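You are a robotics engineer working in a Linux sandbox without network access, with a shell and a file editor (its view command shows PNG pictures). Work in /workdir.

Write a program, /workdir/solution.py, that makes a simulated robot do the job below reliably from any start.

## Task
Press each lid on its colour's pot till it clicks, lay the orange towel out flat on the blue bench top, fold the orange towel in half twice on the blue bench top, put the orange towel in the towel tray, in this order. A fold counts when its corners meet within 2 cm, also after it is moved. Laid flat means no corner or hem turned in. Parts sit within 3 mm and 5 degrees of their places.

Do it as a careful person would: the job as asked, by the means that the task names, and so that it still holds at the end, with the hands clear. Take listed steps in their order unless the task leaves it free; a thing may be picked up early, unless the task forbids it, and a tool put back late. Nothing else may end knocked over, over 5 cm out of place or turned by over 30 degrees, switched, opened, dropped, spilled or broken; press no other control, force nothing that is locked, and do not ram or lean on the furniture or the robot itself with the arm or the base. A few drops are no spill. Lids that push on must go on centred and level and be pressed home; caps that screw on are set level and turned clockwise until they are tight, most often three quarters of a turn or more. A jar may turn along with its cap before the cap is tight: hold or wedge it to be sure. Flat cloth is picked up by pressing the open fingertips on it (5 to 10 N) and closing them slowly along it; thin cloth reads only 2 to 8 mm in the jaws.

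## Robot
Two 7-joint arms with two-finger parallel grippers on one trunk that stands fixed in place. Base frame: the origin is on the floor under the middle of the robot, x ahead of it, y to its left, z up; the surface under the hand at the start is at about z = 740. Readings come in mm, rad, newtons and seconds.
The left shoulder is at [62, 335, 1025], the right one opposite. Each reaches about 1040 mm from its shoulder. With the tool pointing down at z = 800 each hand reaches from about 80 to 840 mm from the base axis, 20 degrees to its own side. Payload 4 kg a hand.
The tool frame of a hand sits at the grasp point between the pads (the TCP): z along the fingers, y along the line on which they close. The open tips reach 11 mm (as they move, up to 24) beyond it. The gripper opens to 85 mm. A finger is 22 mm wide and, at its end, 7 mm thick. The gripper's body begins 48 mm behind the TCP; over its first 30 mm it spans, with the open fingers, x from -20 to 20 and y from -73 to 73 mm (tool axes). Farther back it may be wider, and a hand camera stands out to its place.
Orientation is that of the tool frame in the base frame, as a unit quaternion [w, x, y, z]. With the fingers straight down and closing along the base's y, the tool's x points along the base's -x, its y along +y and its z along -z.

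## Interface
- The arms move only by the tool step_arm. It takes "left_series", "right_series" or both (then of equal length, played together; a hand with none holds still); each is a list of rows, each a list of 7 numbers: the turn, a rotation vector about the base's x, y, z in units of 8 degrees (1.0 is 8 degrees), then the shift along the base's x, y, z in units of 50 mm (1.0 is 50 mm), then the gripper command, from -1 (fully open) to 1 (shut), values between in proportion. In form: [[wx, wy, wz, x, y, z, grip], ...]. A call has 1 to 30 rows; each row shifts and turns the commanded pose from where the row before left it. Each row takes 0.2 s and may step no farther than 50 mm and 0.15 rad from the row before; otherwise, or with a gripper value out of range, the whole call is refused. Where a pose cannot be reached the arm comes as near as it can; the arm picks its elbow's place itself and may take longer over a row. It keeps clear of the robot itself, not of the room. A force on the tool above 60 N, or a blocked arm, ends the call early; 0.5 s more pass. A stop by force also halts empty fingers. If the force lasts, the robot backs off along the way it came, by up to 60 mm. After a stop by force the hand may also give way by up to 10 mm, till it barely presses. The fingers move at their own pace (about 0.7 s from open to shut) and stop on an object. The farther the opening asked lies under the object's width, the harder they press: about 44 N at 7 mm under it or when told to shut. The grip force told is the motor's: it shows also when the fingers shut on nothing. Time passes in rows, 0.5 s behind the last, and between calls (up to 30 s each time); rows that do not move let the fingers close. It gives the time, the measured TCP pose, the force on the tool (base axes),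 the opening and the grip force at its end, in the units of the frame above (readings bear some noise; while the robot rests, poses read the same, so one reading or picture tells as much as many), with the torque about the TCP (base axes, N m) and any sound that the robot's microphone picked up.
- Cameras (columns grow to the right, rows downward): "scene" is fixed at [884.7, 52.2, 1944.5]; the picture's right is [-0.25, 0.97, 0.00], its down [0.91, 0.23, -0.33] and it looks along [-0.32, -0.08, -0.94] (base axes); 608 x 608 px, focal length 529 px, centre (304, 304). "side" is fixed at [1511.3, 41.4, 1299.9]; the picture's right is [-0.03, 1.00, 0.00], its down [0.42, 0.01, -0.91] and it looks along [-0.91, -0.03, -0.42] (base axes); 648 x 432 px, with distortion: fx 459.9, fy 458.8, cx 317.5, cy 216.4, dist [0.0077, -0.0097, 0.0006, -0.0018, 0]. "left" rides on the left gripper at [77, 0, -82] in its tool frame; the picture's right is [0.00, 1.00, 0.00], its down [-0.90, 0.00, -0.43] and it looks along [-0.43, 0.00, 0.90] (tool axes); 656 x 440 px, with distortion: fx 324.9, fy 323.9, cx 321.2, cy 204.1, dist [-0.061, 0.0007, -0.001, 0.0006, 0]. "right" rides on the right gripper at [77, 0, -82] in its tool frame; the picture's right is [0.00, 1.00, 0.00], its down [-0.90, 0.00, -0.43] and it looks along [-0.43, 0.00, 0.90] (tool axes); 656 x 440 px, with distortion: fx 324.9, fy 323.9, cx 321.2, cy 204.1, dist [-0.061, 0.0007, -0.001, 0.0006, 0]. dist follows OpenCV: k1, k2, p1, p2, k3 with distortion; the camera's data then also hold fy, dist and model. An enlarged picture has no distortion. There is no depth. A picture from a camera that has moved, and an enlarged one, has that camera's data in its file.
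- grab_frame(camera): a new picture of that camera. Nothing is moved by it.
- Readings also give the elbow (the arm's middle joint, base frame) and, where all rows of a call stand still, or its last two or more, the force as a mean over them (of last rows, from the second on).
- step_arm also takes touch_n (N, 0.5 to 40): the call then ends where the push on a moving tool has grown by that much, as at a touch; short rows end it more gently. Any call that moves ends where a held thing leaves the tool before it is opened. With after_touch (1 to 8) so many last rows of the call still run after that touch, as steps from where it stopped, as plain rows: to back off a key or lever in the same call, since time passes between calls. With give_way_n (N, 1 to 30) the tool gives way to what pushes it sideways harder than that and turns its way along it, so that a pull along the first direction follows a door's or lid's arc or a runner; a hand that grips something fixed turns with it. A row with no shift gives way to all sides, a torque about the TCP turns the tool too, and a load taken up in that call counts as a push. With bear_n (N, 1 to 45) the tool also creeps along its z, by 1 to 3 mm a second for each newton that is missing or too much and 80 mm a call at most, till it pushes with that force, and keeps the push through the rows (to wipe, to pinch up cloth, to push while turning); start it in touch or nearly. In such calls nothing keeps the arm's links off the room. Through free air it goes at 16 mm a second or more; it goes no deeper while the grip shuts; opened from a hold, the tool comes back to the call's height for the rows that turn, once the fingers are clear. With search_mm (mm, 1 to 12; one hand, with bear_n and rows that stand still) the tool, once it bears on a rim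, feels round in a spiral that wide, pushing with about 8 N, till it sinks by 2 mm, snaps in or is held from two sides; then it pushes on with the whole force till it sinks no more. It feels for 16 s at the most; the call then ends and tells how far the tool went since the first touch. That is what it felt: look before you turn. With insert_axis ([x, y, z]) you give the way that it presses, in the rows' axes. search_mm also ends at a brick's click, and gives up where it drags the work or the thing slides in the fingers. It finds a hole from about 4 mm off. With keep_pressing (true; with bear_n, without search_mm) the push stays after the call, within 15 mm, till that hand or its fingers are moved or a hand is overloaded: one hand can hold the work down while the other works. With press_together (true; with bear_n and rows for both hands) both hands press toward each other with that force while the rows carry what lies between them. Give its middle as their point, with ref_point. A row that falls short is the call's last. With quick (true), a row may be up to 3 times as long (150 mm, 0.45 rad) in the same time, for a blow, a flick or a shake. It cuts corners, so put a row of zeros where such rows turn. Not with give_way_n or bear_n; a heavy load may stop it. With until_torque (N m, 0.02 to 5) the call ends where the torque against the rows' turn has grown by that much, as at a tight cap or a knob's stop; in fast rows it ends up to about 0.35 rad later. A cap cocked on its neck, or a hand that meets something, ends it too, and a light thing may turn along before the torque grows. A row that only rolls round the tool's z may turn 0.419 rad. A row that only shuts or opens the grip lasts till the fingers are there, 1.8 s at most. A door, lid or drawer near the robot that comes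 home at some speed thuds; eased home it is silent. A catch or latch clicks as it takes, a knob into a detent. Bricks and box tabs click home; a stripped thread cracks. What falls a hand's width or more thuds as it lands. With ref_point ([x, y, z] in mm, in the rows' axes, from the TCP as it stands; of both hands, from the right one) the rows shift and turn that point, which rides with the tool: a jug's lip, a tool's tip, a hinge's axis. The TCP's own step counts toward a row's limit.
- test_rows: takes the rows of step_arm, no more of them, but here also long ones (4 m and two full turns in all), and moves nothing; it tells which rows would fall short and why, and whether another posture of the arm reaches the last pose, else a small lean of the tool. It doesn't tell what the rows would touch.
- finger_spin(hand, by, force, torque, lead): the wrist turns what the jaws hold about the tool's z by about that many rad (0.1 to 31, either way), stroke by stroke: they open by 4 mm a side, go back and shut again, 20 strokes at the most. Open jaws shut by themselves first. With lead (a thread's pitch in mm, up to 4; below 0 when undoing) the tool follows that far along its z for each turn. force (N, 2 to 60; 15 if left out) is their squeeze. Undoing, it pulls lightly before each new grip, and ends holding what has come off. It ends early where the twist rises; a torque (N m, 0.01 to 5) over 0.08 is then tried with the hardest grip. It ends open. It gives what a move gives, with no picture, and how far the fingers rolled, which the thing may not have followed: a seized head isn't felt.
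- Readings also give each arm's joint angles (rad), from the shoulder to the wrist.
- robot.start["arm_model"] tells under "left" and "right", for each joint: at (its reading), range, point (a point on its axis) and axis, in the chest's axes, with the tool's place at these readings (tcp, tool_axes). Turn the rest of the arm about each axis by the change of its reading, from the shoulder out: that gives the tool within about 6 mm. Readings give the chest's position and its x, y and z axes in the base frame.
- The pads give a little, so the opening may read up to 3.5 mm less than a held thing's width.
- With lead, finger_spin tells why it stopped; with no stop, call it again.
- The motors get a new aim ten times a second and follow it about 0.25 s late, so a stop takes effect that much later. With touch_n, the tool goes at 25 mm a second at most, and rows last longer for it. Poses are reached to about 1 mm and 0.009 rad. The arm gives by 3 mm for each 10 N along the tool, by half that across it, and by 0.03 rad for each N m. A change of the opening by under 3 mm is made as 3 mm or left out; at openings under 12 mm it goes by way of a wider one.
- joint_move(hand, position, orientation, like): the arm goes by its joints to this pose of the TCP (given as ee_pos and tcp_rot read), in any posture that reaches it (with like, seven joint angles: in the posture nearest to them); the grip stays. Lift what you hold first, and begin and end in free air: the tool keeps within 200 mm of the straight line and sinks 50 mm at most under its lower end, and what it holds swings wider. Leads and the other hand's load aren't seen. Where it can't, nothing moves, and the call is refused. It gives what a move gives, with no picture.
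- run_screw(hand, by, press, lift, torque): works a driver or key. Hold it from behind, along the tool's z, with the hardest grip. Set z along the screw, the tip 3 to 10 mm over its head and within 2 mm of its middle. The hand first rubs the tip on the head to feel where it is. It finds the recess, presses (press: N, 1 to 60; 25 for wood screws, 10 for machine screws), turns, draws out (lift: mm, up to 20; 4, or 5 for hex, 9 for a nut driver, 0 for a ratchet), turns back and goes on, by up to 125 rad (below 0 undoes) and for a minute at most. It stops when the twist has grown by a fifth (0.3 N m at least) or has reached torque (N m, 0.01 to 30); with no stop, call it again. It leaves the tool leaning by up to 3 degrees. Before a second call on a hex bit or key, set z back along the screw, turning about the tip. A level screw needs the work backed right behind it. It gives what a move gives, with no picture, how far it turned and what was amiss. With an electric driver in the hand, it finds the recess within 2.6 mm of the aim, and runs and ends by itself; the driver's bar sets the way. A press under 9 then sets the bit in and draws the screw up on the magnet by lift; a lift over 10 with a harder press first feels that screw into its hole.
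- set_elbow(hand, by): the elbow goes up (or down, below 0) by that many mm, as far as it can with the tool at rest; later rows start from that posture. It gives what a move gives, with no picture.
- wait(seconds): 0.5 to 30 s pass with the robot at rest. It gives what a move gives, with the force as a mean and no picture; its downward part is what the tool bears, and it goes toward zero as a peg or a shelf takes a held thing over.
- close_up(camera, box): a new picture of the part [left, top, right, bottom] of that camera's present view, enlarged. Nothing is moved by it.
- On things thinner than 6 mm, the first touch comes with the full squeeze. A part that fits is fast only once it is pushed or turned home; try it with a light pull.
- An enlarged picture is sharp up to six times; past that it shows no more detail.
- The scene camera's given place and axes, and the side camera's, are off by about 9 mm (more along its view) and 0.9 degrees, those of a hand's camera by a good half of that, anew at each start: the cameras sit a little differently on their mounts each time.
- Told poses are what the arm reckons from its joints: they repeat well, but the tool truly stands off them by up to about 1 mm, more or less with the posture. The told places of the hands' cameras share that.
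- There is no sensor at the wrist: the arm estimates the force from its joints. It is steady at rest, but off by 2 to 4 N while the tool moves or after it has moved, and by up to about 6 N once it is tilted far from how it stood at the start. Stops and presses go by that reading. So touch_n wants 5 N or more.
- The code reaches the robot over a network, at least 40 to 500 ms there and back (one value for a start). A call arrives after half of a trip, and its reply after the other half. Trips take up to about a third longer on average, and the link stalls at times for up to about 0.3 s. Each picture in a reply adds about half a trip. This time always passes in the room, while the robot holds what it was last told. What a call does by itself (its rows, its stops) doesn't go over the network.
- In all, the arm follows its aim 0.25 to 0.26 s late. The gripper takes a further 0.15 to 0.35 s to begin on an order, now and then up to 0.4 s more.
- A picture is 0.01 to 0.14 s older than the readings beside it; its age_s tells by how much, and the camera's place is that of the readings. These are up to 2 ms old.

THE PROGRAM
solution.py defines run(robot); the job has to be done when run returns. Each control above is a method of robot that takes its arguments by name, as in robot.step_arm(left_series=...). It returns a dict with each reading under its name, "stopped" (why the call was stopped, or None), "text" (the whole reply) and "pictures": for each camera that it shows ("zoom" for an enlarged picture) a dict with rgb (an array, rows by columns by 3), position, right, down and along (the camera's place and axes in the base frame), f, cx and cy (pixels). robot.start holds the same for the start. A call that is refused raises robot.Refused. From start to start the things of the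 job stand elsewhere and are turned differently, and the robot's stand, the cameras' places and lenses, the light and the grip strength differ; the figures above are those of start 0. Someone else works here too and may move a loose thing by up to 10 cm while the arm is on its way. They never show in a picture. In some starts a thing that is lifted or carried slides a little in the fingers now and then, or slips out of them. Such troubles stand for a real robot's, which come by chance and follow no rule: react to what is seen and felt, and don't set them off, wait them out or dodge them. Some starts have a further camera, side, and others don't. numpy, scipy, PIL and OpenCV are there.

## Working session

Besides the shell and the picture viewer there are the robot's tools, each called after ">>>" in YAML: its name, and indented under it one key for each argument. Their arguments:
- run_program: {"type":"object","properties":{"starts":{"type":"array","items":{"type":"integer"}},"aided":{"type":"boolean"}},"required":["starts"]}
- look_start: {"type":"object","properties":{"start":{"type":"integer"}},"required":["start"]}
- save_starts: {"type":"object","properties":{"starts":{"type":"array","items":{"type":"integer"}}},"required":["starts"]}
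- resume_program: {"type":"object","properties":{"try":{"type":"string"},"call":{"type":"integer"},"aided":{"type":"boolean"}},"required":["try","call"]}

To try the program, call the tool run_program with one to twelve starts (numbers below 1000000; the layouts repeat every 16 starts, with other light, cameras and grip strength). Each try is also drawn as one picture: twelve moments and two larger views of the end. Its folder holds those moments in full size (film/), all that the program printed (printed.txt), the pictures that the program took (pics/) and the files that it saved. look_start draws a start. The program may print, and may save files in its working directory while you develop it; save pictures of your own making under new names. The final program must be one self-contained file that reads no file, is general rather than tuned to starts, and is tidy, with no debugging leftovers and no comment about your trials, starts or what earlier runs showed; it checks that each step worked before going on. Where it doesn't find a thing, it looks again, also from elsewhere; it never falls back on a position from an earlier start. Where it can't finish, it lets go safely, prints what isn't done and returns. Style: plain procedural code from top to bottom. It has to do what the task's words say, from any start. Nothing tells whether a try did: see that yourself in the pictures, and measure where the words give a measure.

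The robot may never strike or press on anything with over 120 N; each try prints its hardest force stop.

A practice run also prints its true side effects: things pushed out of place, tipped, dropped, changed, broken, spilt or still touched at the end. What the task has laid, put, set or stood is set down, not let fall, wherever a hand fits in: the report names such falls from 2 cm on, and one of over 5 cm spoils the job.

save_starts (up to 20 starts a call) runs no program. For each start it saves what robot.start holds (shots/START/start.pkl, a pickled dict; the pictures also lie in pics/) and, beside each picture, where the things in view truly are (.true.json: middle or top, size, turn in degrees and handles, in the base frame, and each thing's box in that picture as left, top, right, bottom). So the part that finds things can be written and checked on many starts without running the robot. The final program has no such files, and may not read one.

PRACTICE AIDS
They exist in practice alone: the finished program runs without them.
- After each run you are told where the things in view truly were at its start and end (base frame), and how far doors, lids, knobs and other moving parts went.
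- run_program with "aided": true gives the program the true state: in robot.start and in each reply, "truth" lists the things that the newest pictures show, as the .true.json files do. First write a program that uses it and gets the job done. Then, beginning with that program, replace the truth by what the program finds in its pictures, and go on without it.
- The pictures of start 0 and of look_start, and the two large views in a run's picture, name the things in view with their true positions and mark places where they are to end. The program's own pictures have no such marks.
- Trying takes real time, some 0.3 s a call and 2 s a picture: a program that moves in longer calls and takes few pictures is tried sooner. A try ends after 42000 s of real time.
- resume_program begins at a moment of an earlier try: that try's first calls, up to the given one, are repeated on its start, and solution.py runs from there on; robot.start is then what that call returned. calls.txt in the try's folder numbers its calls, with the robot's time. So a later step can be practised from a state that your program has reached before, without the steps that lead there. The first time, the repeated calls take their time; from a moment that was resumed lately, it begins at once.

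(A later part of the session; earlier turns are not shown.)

View /workdir/v/a.png

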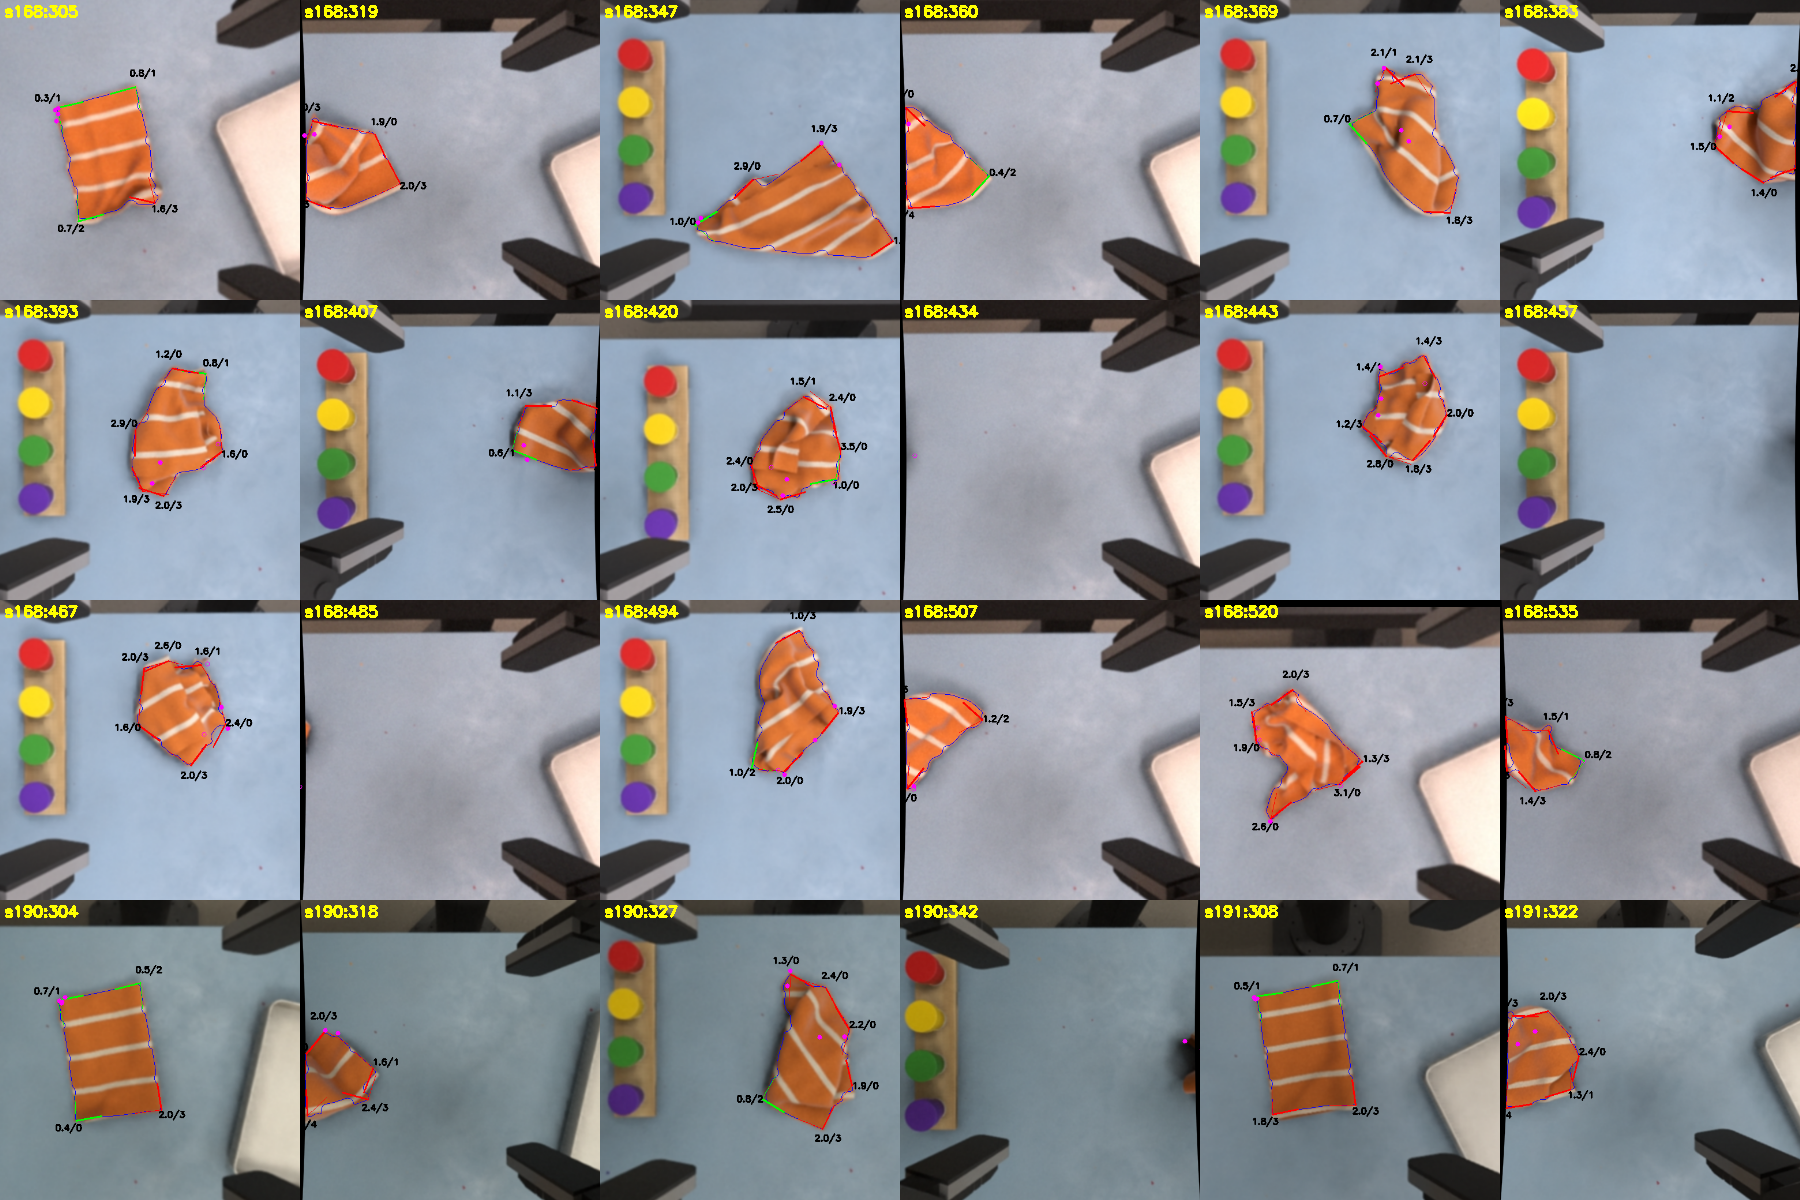

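```bash
cd /workdir && ls && wc -l src/*.py && cat src/70_fold.py
```

```text
build.py
dev
pics
runs
shots
solution.py
src
src_028
src_037
src_038
src_052
src_056
src_064
src_067
src_079
src_080
src_095
src_097
src_108
src_112
src_113
src_114
src_old1
start0
v
  228 src/10_motion.py
   79 src/20_seeing.py
  269 src/30_lids.py
  110 src/35_bench.py
  206 src/40_towelsight.py
  282 src/50_handling.py
  243 src/60_spread.py
  281 src/70_fold.py
   24 src/90_run.py
 1722 total


# ---------------------------------------------------------------- folding it and putting it away

FOLDED_ONCE = np.array([TOWEL_WIDTH, TOWEL_LENGTH / 2])
FOLDED_TWICE = np.array([TOWEL_LENGTH / 2, TOWEL_WIDTH / 2])
GRIP_MARGIN = 20.0                   # between a hold on a crease and the towel's edge
EDGE_DEPTH = 46.0                    # how far in from its side the folded towel is held
HEAD_START = 8                       # extra length for the layer that has the longer way round the second crease
TOWEL_TIME = 2500.0                  # seconds after which no fresh attempt at the towel is begun

# Ways to leave a hold, as steps outward, upward and in the opening: tipping its ridge over, or letting it sink.
TIPPING = ((5, 0, 10), (10, 1, 20), (15, 2, 30), (22, 5, 30), (29, 9, 30), (34, 16, 30), (36, 32, 30), (36, 60, 30))
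SINKING = ((4, 0, 10), (9, 0, 20), (14, 0, 30), (19, 0, 40), (19, 4, 40), (19, 12, 40), (19, 24, 40), (19, 40, 40))

# The way of the holds in the second fold, to the left and in height, with a look between its stretches.
FOLD_PATH = (((-148, 264), (-24, 238), (20, 216), (62, 172)), ((94, 134), (92, 126), (56, 82)), ((23, 45), (-14, 14)))
SWERVE = (np.array([42.0, -20.0]), 12.0)   # how the stiff first crease shifts and turns the half that is laid down

# The way of the hold into the tray: its place along and across the tray, its height, and how the towel then lies turned.
TRAY_PATH = ((-76, -90, 62, 50), (-68, -30, 44, 42), (-45, 35, 34, 30), (10, 59, 30, 10), (66, 60, 28, -4), (78, 60, 13, -6))


def neatly_folded(shape, sizes, slack=0):
    """Whether the layers lie on each other so well that they cover hardly more than one of them does."""
    excess = shape["sizes"] - sizes
    return max(-excess.min() - 20, excess.max() - 5, *(shape["ends"] - 15), *(shape["gaps"] - 14), 4 * shape["stray"] - 16) < slack


def corners_meet(plan):
    """Whether the four corners of the twice folded towel lie within 2 cm of each other.

    Where they do not, they make steps in its outline, or one layer sticks out and widens the hems' end.
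    """
    shape = shape_of(plan)
    points = plan["outline"] @ np.column_stack([shape["along"], left_of(shape["along"])])
    end = points[points[:, 0] < points[:, 0].min() + 50]
    stack = end[end[:, 1] < end[:, 1].min() + 60]
    steps = length(stack[np.argmin(stack @ [5, 1])] - stack[np.argmin(stack @ [1, 5])])
    note('meet', round(steps, 1), round(np.ptp(end[:, 1]), 1))  #dev
    return neatly_folded(shape, FOLDED_TWICE, 18) and steps < 23.5 and np.ptp(end[:, 1]) < FOLDED_TWICE[1] + 9.5


def leave_holds(ways):
    """Lets go with each hand by its steps, in its outward direction."""
    tracks = [[leant_out(hand, shifted(aim[hand], [*(way * outward), rise], opening)) for way, rise, opening in steps]
              for hand, (outward, steps) in ways.items()]
    move(*[dict(zip(ways, poses)) for poses in zip(*tracks)])
    report('released')  #dev


def take_middle(plan, shape):
    """Pinches the flat towel at both ends of its middle line; tells whether it has them.

    The stripe near that line serves as a mark, which each hand finds again from close by.
    """
    along, line = shape["along"], left_of(shape["along"])
    ends = {hand: shape["centre"] + SIDE[hand] * line * (TOWEL_WIDTH / 2 - GRIP_MARGIN) for hand in HANDS}
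    to_stripe = np.mean([on_stripe(plan, end, along) - end for end in ends.values()], axis=0)

    def grips():
        return {hand: (end, -along, -SIDE[hand] * line) for hand, end in ends.items()}

    hover(pressing_poses(grips(), PINCH_OPENING))
    seen = {hand: plan_of(snap(hand)) for hand in HANDS}
    if not all(undisturbed(plan, close_plan) for close_plan in seen.values()):
        return False
    note('middle', np.round(to_stripe, 1), [np.round(on_stripe(seen[hand], end + to_stripe, along) - to_stripe - end, 1) for hand, end in ends.items()])  #dev
    ends = {hand: on_stripe(seen[hand], end + to_stripe, along) - to_stripe for hand, end in ends.items()}
    return pinch(grips(), 8)


def fold_across(plan):
    """Folds the flat towel hem to hem, with the crease away from the robot; gives its plan."""
    for _ in range(3):
        shape = shape_of(plan)
        if not lies_flat(shape):
            break
        if take_middle(plan, shape):
            toward_left_arm = np.clip(-20 - state["middle"], 0, max(0, state["half width"] - 167))
            crease, span = strip_place(max(232, 560 - state["near"]), toward_left_arm), held_line()[1]
            path = laying_path(crease, heading(0), TOWEL_LENGTH / 2 - 8)
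            hoist(path[0][0], path[0][1] + 18, span, 90)
            carry(both_holding(*path[0], span), {"rows": 3}, step=20)
            carry(*[both_holding(*station, span) for station in path[1:]], step=18)
            leave_holds(dict.fromkeys(HANDS, (heading(0), TIPPING)))
            return overview(430, crease - [100, 0])
        plan = overview()
    raise Lost


def sweep_poses(hand, edge, inward, depth, yaw, pile, drag=0):
    """Poses that keep a fingertip `depth` in from an edge, on cloth `pile` high, while the other sweeps in on the bench.

    On its way to that depth the fingertip drags the top layer in by `drag`.
    The hand leans along the edge only where its reach demands it, as the lowest layer slips under a slanting fingertip.
    """
    along, widest = left_of(inward), min(depth + 16, OPEN)
    stations = [(depth - rest, widest) for rest in range(drag, 0, -2)]
    stations += [(depth, width) for width in np.linspace(widest, 0, round(widest / 4) + 1)]
    for slant in sorted(range(-40, 41, 2), key=abs):
        poses = []
        for way, width in stations:
            tilt = min(6, np.degrees(np.arctan(pile / (width + 7))))
            at = tips_pose(edge + (way - width / 2) * inward, 0, yaw, width, slant * along + tilt * inward)
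            poses.append(shifted(at, [0, 0, 11 * (np.sin(np.radians(abs(slant))) - np.sin(np.radians(length(at[3:5])))) - 2]))
        if all(within_reach(hand, at) for at in (shifted(poses[0], [0, 0, 45]), shifted(poses[-1], [0, 0, EASING]))):
            return poses
    raise Lost


def holds_all_layers(hand, inward, thickest):
    """Whether the hand squeezes its cloth flat and has left no layer lying on the bench outside its fingers."""
    outside_fingers = patch(fingertips(hand)[:2], unit(tool_axes(aim[hand])[:2, 0]), range(-2, 13, 2), -inward, range(18, 27, 2))
    seen = share(plan_of(snap(hand)), "orange", outside_fingers)
    note('layers', hand, thickness(hand), round(seen, 2))  #dev
    return has_cloth(hand) and thickness(hand) < thickest and seen < 0.3


def take_edges(plan, edges, line, thickest):
    """Takes all layers of the towel at an edge with each hand and lifts them a little; tells whether it has them.

    Loose layers do not follow a pinch from above, so one fingertip pins them and the other sweeps them up against it.
    """
    empty = list(edges)
    for count in range(3):
        hover({hand: sweep_poses(hand, *edges[hand])[0] for hand in empty})
        seen = {hand: plan_of(snap(hand), BENCH + 3) for hand in empty}
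        if plan and not count and not all(undisturbed(plan, close_plan) for close_plan in seen.values()):
            return False
        if "right" in edges and not count:
            note('edge was', np.round(edges['right'][0], 1))  #dev
            edges["right"] = (edge_near(seen["right"], *edges["right"][:2], 20), *edges["right"][1:])
            note('edge is', np.round(edges['right'][0], 1))  #dev
        tracks = {hand: sweep_poses(hand, *edges[hand]) for hand in empty}
        touch_down({hand: tracks[hand][0] for hand in empty}, 12)
        report('down')  #dev
        rows = max(len(tracks[hand]) for hand in empty)
        move({"rows": 4}, *[{hand: shifted(tracks[hand][max(0, len(tracks[hand]) - left)], [0, 0, aim[hand][2] - tracks[hand][0][2]])
                             for hand in empty} for left in range(rows - 1, 0, -1)], bear_n=10)
        report('shut')  #dev
        ease_up({hand: (edges[hand][0], None, -SIDE[hand] * line) for hand in empty}, thickest)
        move({hand: leant_out(hand, shifted(aim[hand], [0, 0, BENCH + 32 - fingertips(hand)[2]])) for hand in edges}, step=10)
        report('eased')  #dev
        empty = [hand for hand in edges if not holds_all_layers(hand, edges[hand][1], thickest + 0.7 + count)]
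        if not empty:
            return True
        move({hand: shifted(aim[hand], [0, 0, -24]) for hand in edges}, step=10)
        for hand in empty if count < 2 else edges:
            leave_holds({hand: (-edges[hand][1], SINKING)})
            move({hand: press_ridge(hand, -edges[hand][1])}, step=20)
    return False


def press_ridge(hand, outward):
    """Presses down what is left of a hold on an edge, from where the hand has left it; gives a pose to rise to."""
    above = shifted(aim[hand], 14 * outward)
    low = shifted(above, [0, 0, BENCH + 1 - fingertips(hand)[2]])
    move({hand: shifted(aim[hand], [*(8 * outward), -16])}, {hand: shifted(low, [0, 0, 5]), "step": 6}, {hand: low}, {"rows": 2}, step=20)
    note('press', reading(hand, 'ft_force'), fingertips(hand))  #dev
    report('pressed')  #dev
    return above


def turned(vector, angle):
    return vector[0] * heading(angle) + vector[1] * heading(angle + 90)


def side_holds(holds, corner, angle, way, height):
    """Poses that hold the towel's side `way` to the left of where it would lie with its corner at that place and angle."""
    places = {hand: corner + turned(hold + [0, way], angle) for hand, hold in holds.items()}
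    return kept_apart(places, lambda hand, lean: holding(hand, places[hand], height, -SIDE[hand] * heading(angle), lean))


def free_corner(expected, angle):
    """Place and angle of the hems' corner of the lower half, as the right hand sees it past the cloth that it holds."""
    plan = plan_of(snap("right"))
    start, line, scatter = fit_line(np.array([edge_near(plan, expected + way * heading(angle), heading(angle + 90), 70)
                                              for way in (40, 60, 80, 100)]))
    on_side = start + (expected - start) @ line * line
    corner = edge_near(plan, on_side + 20 * left_of(line), line, 40) - 20 * left_of(line)
    note('corner', np.round(corner), round(angle_of(line), 1), round(scatter, 1))  #dev
    return (corner, angle_of(line)) if scatter < 3 and line @ heading(angle) > 0.94 else (expected, angle)


def lay_doubled(holds, start, start_angle):
    """Lays the hanging towel's lower half down to the left, then comes back and puts the held corners on the free ones."""
    corner, angle = np.array([start[0], state["middle"] - 17]), 0
    way = FOLD_PATH[0][0][0]
    carry(*[side_holds(holds, start + part * (corner + [0, way] - start), (1 - part) * start_angle, 0, 40 + part * 242)
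            for part in np.linspace(0.2, 1, 5)], {"rows": 3}, step=30)
    report('hanging')  #dev
    for index, stations in enumerate(FOLD_PATH):
        if index == 1:
            corner, angle = corner + SWERVE[0], SWERVE[1]
        if index:
            corner, angle = free_corner(corner, angle)
        carry(*[side_holds(holds, corner, angle, *station) for station in stations], step=16)
        report('station')  #dev
    leave_holds({"right": (heading(angle - 90), SINKING)})
    above = press_ridge("right", heading(angle - 90))
    leave_holds({"left": (heading(angle), TIPPING)})
    move({"right": above}, step=20)
    report('after press')  #dev
    return corner + turned(FOLDED_TWICE / 2, angle)


def fold_again(plan):
    """Folds the doubled towel side to side, with the crease to the left; gives its plan."""
    for count in range(4):
        shape = shape_of(plan)
        if not neatly_folded(shape, FOLDED_ONCE, 20 if count else 5):
            break
        angle = wrap(angle_of(shape["along"]) + 90, 180)
        line, across = heading(angle), heading(angle + 90)
        hem, crease = (nearest(shape["corners"], shape["centre"] + way * line - 110 * across, 200) for way in (-100, 100))
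        edges = {"right": (hem + 14 * line, across, EDGE_DEPTH, angle + 180, 2, HEAD_START),
                 "left": (crease + (GRIP_MARGIN + 6) * across, heading(angle + 188), 22, angle + 98, 2)}
        if take_edges(None if count else plan, edges, line, 5.4):
            hem = edges["right"][0] - 14 * line
            holds = {hand: turned(fingertips(hand)[:2] - hem, -angle) for hand in HANDS}
            plan = overview(400, lay_doubled(holds, hem, angle))
            note('STAGE fold2')  #dev
            if corners_meet(plan) and hem_heights(shape_of(plan)).max() < 15.5:
                return plan
            break
        plan = overview(430, shape["centre"])
    raise Lost


def draw_into_tray(angle):
    """Draws the held towel, which lies at that angle, over the bench and the tray's rim; hanging, its layers would part."""
    centre, along, _ = state["tray"]
    tray_angle = angle_of(along)
    start = np.array([*turned(fingertips("left")[:2] - centre, -tray_angle), 30, angle - tray_angle])
    at_wall = np.array([min(-72, start[0] / 2 - 33), -165, 58, 50])
    carry(*[{"left": holding("left", centre + turned(place, tray_angle), height, -heading(tray_angle + turn))}
            for *place, height, turn in ((2 * start + at_wall) / 3, at_wall, *TRAY_PATH)], step=14)
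    report('laid')  #dev
    leave_holds({"left": (along, SINKING)})


def put_in_tray(plan):
    """Takes the folded towel into the tray by the corner where its creases meet, and checks that it lies there as neatly."""
    find_tray([state["tray"][0]] + tray_spots())
    for count in range(4):
        shape = shape_of(plan)
        along, angle = shape["along"], angle_of(shape["along"])
        edge = nearest(shape["corners"], shape["centre"] + turned(FOLDED_TWICE / 2, angle), 200) - 27 * left_of(along)
        if take_edges(None if count else plan, {"left": (edge, -along, 32, angle + 90, 4)}, along, 12):
            draw_into_tray(angle)
            plan = overview(400, state["tray"][0], BENCH + 6)
            if corners_meet(plan) and max(outside("tray", point) for point in plan["outline"]) < 3:
                return
            break
        plan = overview(400, shape["centre"])
        if not corners_meet(plan):
            break
    raise Lost


def see_to_towel():
    """Spreads, folds and puts away the towel, beginning again wherever a step has gone wrong."""
    find_free_strip()
    state["deadline"] = state["reply"]["time"] + TOWEL_TIME
    stacked = False
    while state["reply"]["time"] < state["deadline"]:
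        plan = spread_towel(stacked)
        note('STAGE flat')  #dev
        try:
            plan = fold_across(plan)
            note('STAGE fold1')  #dev
            plan = fold_again(plan)
            put_in_tray(plan)
            note('STAGE tray')  #dev
            return
        except Lost:
            note('LOST', __import__('traceback').format_exc().split('File')[-2:])  #dev
            put_down()
            stacked = True
    raise Trouble("the towel did not come out neatly folded")
```

```bash
cd /workdir && cat src/90_run.py && cat src/60_spread.py && cat build.py && cat dev/expB.py
```

```text
def run(robot):
    robot = Trace(robot); globals()['note'] = robot.note  #dev
    take_over(robot)
    steps = [(cap_pots, "pressing all lids on"), (see_to_towel, "spreading and folding the towel and putting it in the tray")]
    try:
        while steps:
            steps[0][0]()
            del steps[0]
        print("The lids are on, and the towel lies folded in the tray.")
    except Trouble as trouble:
        print(f"Stopped, as {trouble}. Not done:", "; ".join(words for _, words in steps))
    for hand in HANDS:
        park(hand)


def side_view():  #dev
    if 'side' in state["robot"].start["pictures"]: state["robot"].grab_frame(camera="side")  #dev
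def report(tag):  #dev
    for t in state['reply'].get('truth', []):  #dev
        if t['name'] == 'orange towel':  #dev
            o = np.array(t['own_corners']); d = lambda i, j: round(length(o[i] - o[j]))  #dev
            note('REPORT', tag, 'hems', d(0, 1), d(3, 2), 'sides', d(0, 3), d(1, 2), 'diag', d(0, 2), d(1, 3), 'top', t['top_z'], 'open', t['lies_open'], np.round(o - [0, 0, 740]).astype(int).tolist())  #dev


# ---------------------------------------------------------------- laying it out flat

HEM_SPAN = TOWEL_WIDTH - 2 * SIDE_INSET   # between two holds on the corners of a hem
HEM_DROP = TOWEL_LENGTH - HEM_INSET - 8   # how far the towel hangs down from them
CLEAN = 0.8                               # the most flaw that a corner may have to be trusted as one of the towel's own


def hand_for(corner):
    """The hand that, holding this corner, has the hem hanging on the robot's side of its fingers."""
    return "left" if left_of(corner["hem"]) @ corner["side"] > 0 else "right"


def can_pinch(hand, corner):
    try:
        pressing_poses({hand: corner_grip(corner)}, PINCH_OPENING)
    except Lost:
        return False
    return True


def take_hold(plan, stacked, skip):
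    """Pinches the towel at its best corner after `skip` of them; gives the hand, and whether that corner is clean.

    Once it has been folded, its own corners are those on the near right.
    """
    corners = [corner for corner in corners_of(plan) if corner_grip(corner)]
    if stacked:
        corners.sort(key=lambda corner: corner["tip"].sum())
    for corner in (corners[skip:] + corners[:skip])[:4]:
        fitting = hand_for(corner) if corner["woven"] else "left" if corner["inward"][1] < 0 else "right"
        hand = fitting if can_pinch(fitting, corner) else OTHER[fitting]
        park(OTHER[hand])
        taken = take_corner(hand, corner)
        if taken:
            return hand, taken["flaw"] < CLEAN and hand_for(taken) == hand
    raise Lost


def trail_out(hand):
    """Hangs the towel from a hand and trails it out on the bench; gives the corners at its end, the best first."""
    side = SIDE[hand]
    rise = leant_out(hand, shifted(aim[hand], [0, 0, max(0.0, 930 - aim[hand][2])]))
    carry({hand: rise}, {hand: holding(hand, strip_place(210, -side * 140), 530, (0, -side))}, {"rows": 3})
    carry({hand: holding(hand, strip_place(210, side * 120), 270, (0, -side))},
          {hand: holding(hand, strip_place(210, side * 225), 150, (0, -side))}, step=30)
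    expected = strip_place(210, -side * 60)
    plan = plan_of(look(OTHER[hand], expected, BENCH, 400, side * 90 - bearing(OTHER[hand], expected)))
    trailing = [corner for corner in corners_of(plan)
                if length(corner["tip"] - fingertips(hand)[:2]) > 215 and side * corner["inward"][1] > -0.2]
    note('trailing', [(np.round(c['tip']), c['flaws']) for c in trailing])  #dev
    return sorted(trailing, key=lambda corner: 40 * np.clip(corner["flaw"], 1, 2) + side * corner["tip"][1])


def leave_lying(hand):
    """Lowers a hold to the bench and lets go, without disturbing the rest of the towel."""
    park(OTHER[hand])
    place = np.clip(fingertips(hand)[:2], strip_place(0, -160), strip_place(600, 160))
    move({hand: holding(hand, place, 15, (0, -SIDE[hand]))}, step=30)
    let_go([hand])


def lay_as_triangle(keeper):
    """Lays the towel down from two opposite ends and lets go of one; the corners between point to the robot."""
    free, side = OTHER[keeper], SIDE[keeper]
    span = np.clip(held_line()[1] - 10, 240, 320)
    carry(both_holding(strip_place(200), 280, span), both_holding(strip_place(150), 390, span))
    span = tauten(strip_place(150), 390, 390)
    carry(both_holding(strip_place(20), 330, span), {"rows": 2}, step=25)
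    side_view()  #dev
    aside = next((side * way for way in range(-20, 90, 10)
                  if room_at(strip_place(360, side * (way - span / 2))) > 60), side * 90)
    carry(both_holding(strip_place(125), 215, span), both_holding(strip_place(320, aside), 72, span),
          both_holding(strip_place(360, aside), 68, span), step=26)
    carry({free: holding(free, strip_place(360, aside - side * (span / 2 - 15)), 20, (0, side)),
           keeper: holding(keeper, fingertips(keeper)[:2], 66, (0, -side), np.array([0, -side * 14]))}, step=20)
    let_go([free])
    raise_elbow(keeper)


def take_other_end_of_hem(keeper):
    """Looks for the corner whose hem runs to the hand that holds the triangle, and pinches it with the other."""
    free, held = OTHER[keeper], fingertips(keeper)[:2]
    corners = corners_of(plan_of(look(free, held - [200, SIDE[keeper] * 150], BENCH, 380)))
    note('peaks', keeper, np.round(held), [(np.round(c['tip']), round(float(c['flaw']), 1), round(c['hem'] @ unit(held - c['tip']), 2), round(length(held - c['tip']))) for c in corners])  #dev
    for corner in corners:
        to_keeper = held - corner["tip"]
        if corner["woven"] and corner["hem"] @ unit(to_keeper) > 0.88 and 155 < length(to_keeper) < TOWEL_WIDTH + 5:
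            return take_corner(free, corner) is not None
    return False


def take_hem_by_triangle(plan, stacked, skip):
    """Tries to get hold of both ends of a hem of the crumpled towel; where it cannot, it leaves cleaner corners bare."""
    keeper, trusted = take_hold(plan, stacked, skip)
    trailing = trail_out(keeper)
    if not trailing:
        put_down()
        return False
    trusted = trusted and thickness(keeper) < 3.5
    note('keeper', keeper, trusted, thickness(keeper), [round(float(c['flaw']), 1) for c in trailing])  #dev
    if trusted or all(corner["flaw"] >= CLEAN for corner in trailing):
        if any(take_corner(OTHER[keeper], corner, deep=trusted) for corner in trailing[:2]):
            lay_as_triangle(keeper)
            if take_other_end_of_hem(keeper):
                return True
    leave_lying(keeper)
    return False


def take_bare_hem(ends):
    """Pinches both ends of a hem at once; tells whether it has them."""
    left, right = sorted(ends, key=lambda end: -end["tip"][1] - 0.15 * SIDE[hand_for(end)] * TOWEL_WIDTH / 2)
    return pinch({"left": corner_grip(left), "right": corner_grip(right)}, 24)


def lay_from_hem():
    """Lays the towel down toward the robot, till the held hem is past the bench's edge and can fall open there.

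    A towel that trails bunched up would slide off, so that one is left well in on the bench.
    """
    span = np.clip(held_line()[1], 200, HEM_SPAN - 8)
    hoist(strip_place(300), HEM_DROP + 45, span, 90)
    span = tauten(strip_place(300), HEM_DROP + 45, HEM_SPAN)
    path = laying_path(strip_place(-24), heading(180), HEM_DROP)
    carry(both_holding(path[0][0], HEM_DROP + 30, span), both_holding(*path[0], span), {"rows": 2}, step=25)
    side_view()  #dev
    carry(*[both_holding(*station, span) for station in path[1:-1]], step=24)
    inner_strip = patch(strip_place(120), heading(0), range(0, 290, 10), heading(90), range(-200, 201, 10))
    covered = share(plan_of(view_from("scene")), "cloth", inner_strip)
    note('covered', round(covered, 2))  #dev
    depth, height = (max(-50, 212 - state["near"]), 12) if covered > 0.47 else (130, 28)
    carry(both_holding(strip_place(depth), height, span), step=24)
    report('laid')  #dev
    let_go(HANDS)


def hangs_over_edge(outline):
    """Whether the towel lies open across the bench's near edge."""
    at_edge = outline[outline[:, 0] < state["near"] + 15]
    far_end = outline[outline[:, 0] > outline[:, 0].max() - 70]
    return len(at_edge) > 0 and np.ptp(at_edge[:, 1]) > 200 and np.ptp(far_end[:, 1]) > 250


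def front():
    """How far in from the near edge the hands can work on a hem."""
    return max(31, 315 - state["near"])


def draw_in(plan):
    """Presses the shut fingertips on the towel's far end and slides it till all of it is on the bench."""
    shape = shape_of(plan)
    far = shape["corners"][np.argsort(shape["corners"][:, 0])[2:]]
    across = unit(far[0] - far[1]) * np.sign(far[0][1] - far[1][1])
    start, goal = far.mean(0) + 75 * left_of(across), strip_place(front() + TOWEL_LENGTH - 75)

    def pressing(part):
        way = unit(across + part * (heading(90) - across))
        return {hand: level_pose(hand, start + part * (goal - start) + SIDE[hand] * 122 * way, -2, 180, 0) for hand in HANDS}

    hover(pressing(0))
    touch_down(pressing(0), 12)
    move({"rows": 2}, *[{hand: shifted(at, [0, 0, 2]) for hand, at in pressing(part).items()}
                        for part in np.linspace(0.1, 1, 10)], step=16, bear_n=7)
    withdraw(HANDS)


def lies_flat(shape):
    """Whether the towel shows its full size, straight edges and all four corners."""
    full_size = np.all(shape["sizes"] > [TOWEL_LENGTH - 6, TOWEL_WIDTH - 15])
    return full_size and shape["ends"].max() < 15 and shape["gaps"].max() < 9 and shape["stray"] < 3.2


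def nearly_flat(shape):
    return np.all(shape["sizes"] > [TOWEL_LENGTH - 70, TOWEL_WIDTH - 14]) and shape["stray"] < 4.2


def smooth_corners(shape):
    """Wipes out the corners that are curled or turned in, and the near hem if that is folded back."""
    along, folded_back = shape["along"], TOWEL_LENGTH - shape["sizes"][0]
    for end in (-1, 1):
        strokes = {}
        for corner, gap in zip(shape["corners"], shape["gaps"]):
            side = np.sign((corner - shape["centre"]) @ left_of(along))
            hand, outward = "left" if side > 0 else "right", unit(end * along + side * left_of(along))
            if end * (corner - shape["centre"]) @ along < 0:
                continue
            if end < 0 and folded_back > 12:
                strokes[hand] = (corner + (folded_back + 26) * along - side * 30 * left_of(along), -along)
            elif gap > 6:
                strokes[hand] = (corner - max(70, 2 * gap + 26) * outward, outward)
        note('strokes', end, list(strokes))  #dev
        if strokes:
            for hand in set(HANDS) - set(strokes):
                park(hand)
            smooth_out(strokes, 14)


def spread_towel(stacked):
    """Lays the towel out flat, choosing each move by how it lies; gives its plan.

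    `stacked` tells that it may still be folded, so that what looks like a corner is several of them.
    """
    draws = wipes = hem_grasps = losses = curls = 0
    while True:
        plan = overview()
        shape = shape_of(plan)
        curled = lies_flat(shape) and curls < 2 and corner_is_curled(shape)
        if lies_flat(shape) and not curled:
            return plan
        stacked = stacked and not nearly_flat(shape)
        hems = [hem for hem in bare_hems(plan) if all(corner_grip(end) for end in hem)]
        if curled:
            curls += 1
            hems.sort(key=lambda hem: hem[0]["tip"][0])
        try:
            if hangs_over_edge(plan["outline"]) and draws < 2 and not stacked:
                note('ACTION draw')  #dev
                draws += 1
                draw_in(plan)
            elif nearly_flat(shape) and wipes < 1 and not curled:
                note('ACTION smooth')  #dev
                wipes += 1
                smooth_corners(shape)
            elif state["reply"]["time"] > state["deadline"]:
                raise Trouble("the towel could not be laid out flat in time")
            else:
                note('ACTION', hem_grasps, [[(np.round(c['tip']), round(float(c['flaw']), 1)) for c in hem] for hem in hems])  #dev
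                if hems and hem_grasps < 3 and not stacked:
                    hem_grasps += 1
                    held = take_bare_hem(hems[-1 if nearly_flat(shape) else 0])
                else:
                    hem_grasps = 0
                    held = take_hem_by_triangle(plan, stacked, losses % 3)
                stacked, losses = False, 0
                if held:
                    lay_from_hem()
                    draws = wipes = 0
        except Lost:
            note('LOST', __import__('traceback').format_exc().split('File')[-2:])  #dev
            losses += 1
            put_down()
"""build.py [final] [runfile]: joins src/*.py into solution.py"""
import sys,glob,re
final='final' in sys.argv
alt=[a for a in sys.argv[1:] if a.endswith('.py')]
files=sorted(glob.glob('/workdir/src/[0-9]*.py'))
text=''.join(open(f).read() for f in files)+''.join('\n\n'+open(f).read() for f in alt)
if final: text=''.join(l for l in text.splitlines(True) if not l.rstrip().endswith('#dev'))
else: text=text.replace('import cv2\n',"import sys; sys.path.insert(0,'/workdir/dev')\nfrom tracer import Trace\nnote=lambda *a:None\nimport cv2\n",1)
open('/workdir/solution.py','w').write(text)
compile(text,'solution.py','exec'); print(len(text.splitlines()),'lines')
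TOWEL_TIME = 480
def report(tag):
    for t in state['reply'].get('truth', []):
        if t['name'] == 'orange towel':
            o = np.array(t['own_corners']); d = lambda i, j: round(length(o[i] - o[j]))
            note('REPORT', tag, 'hems', d(0, 1), d(3, 2), 'sides', d(0, 3), d(1, 2), 'diag', d(0, 2), d(1, 3), 'top', t['top_z'], 'open', t['lies_open'], np.round(o - [0, 0, 740]).astype(int).tolist())
    if tag in ("hanging",): side_view()
_move=move
def move(*a,**k):
    if state['reply']['time']>state.get('deadline',1e9)+40:
        state['deadline']=1e9; raise Trouble('hard stop')
    return _move(*a,**k)
```

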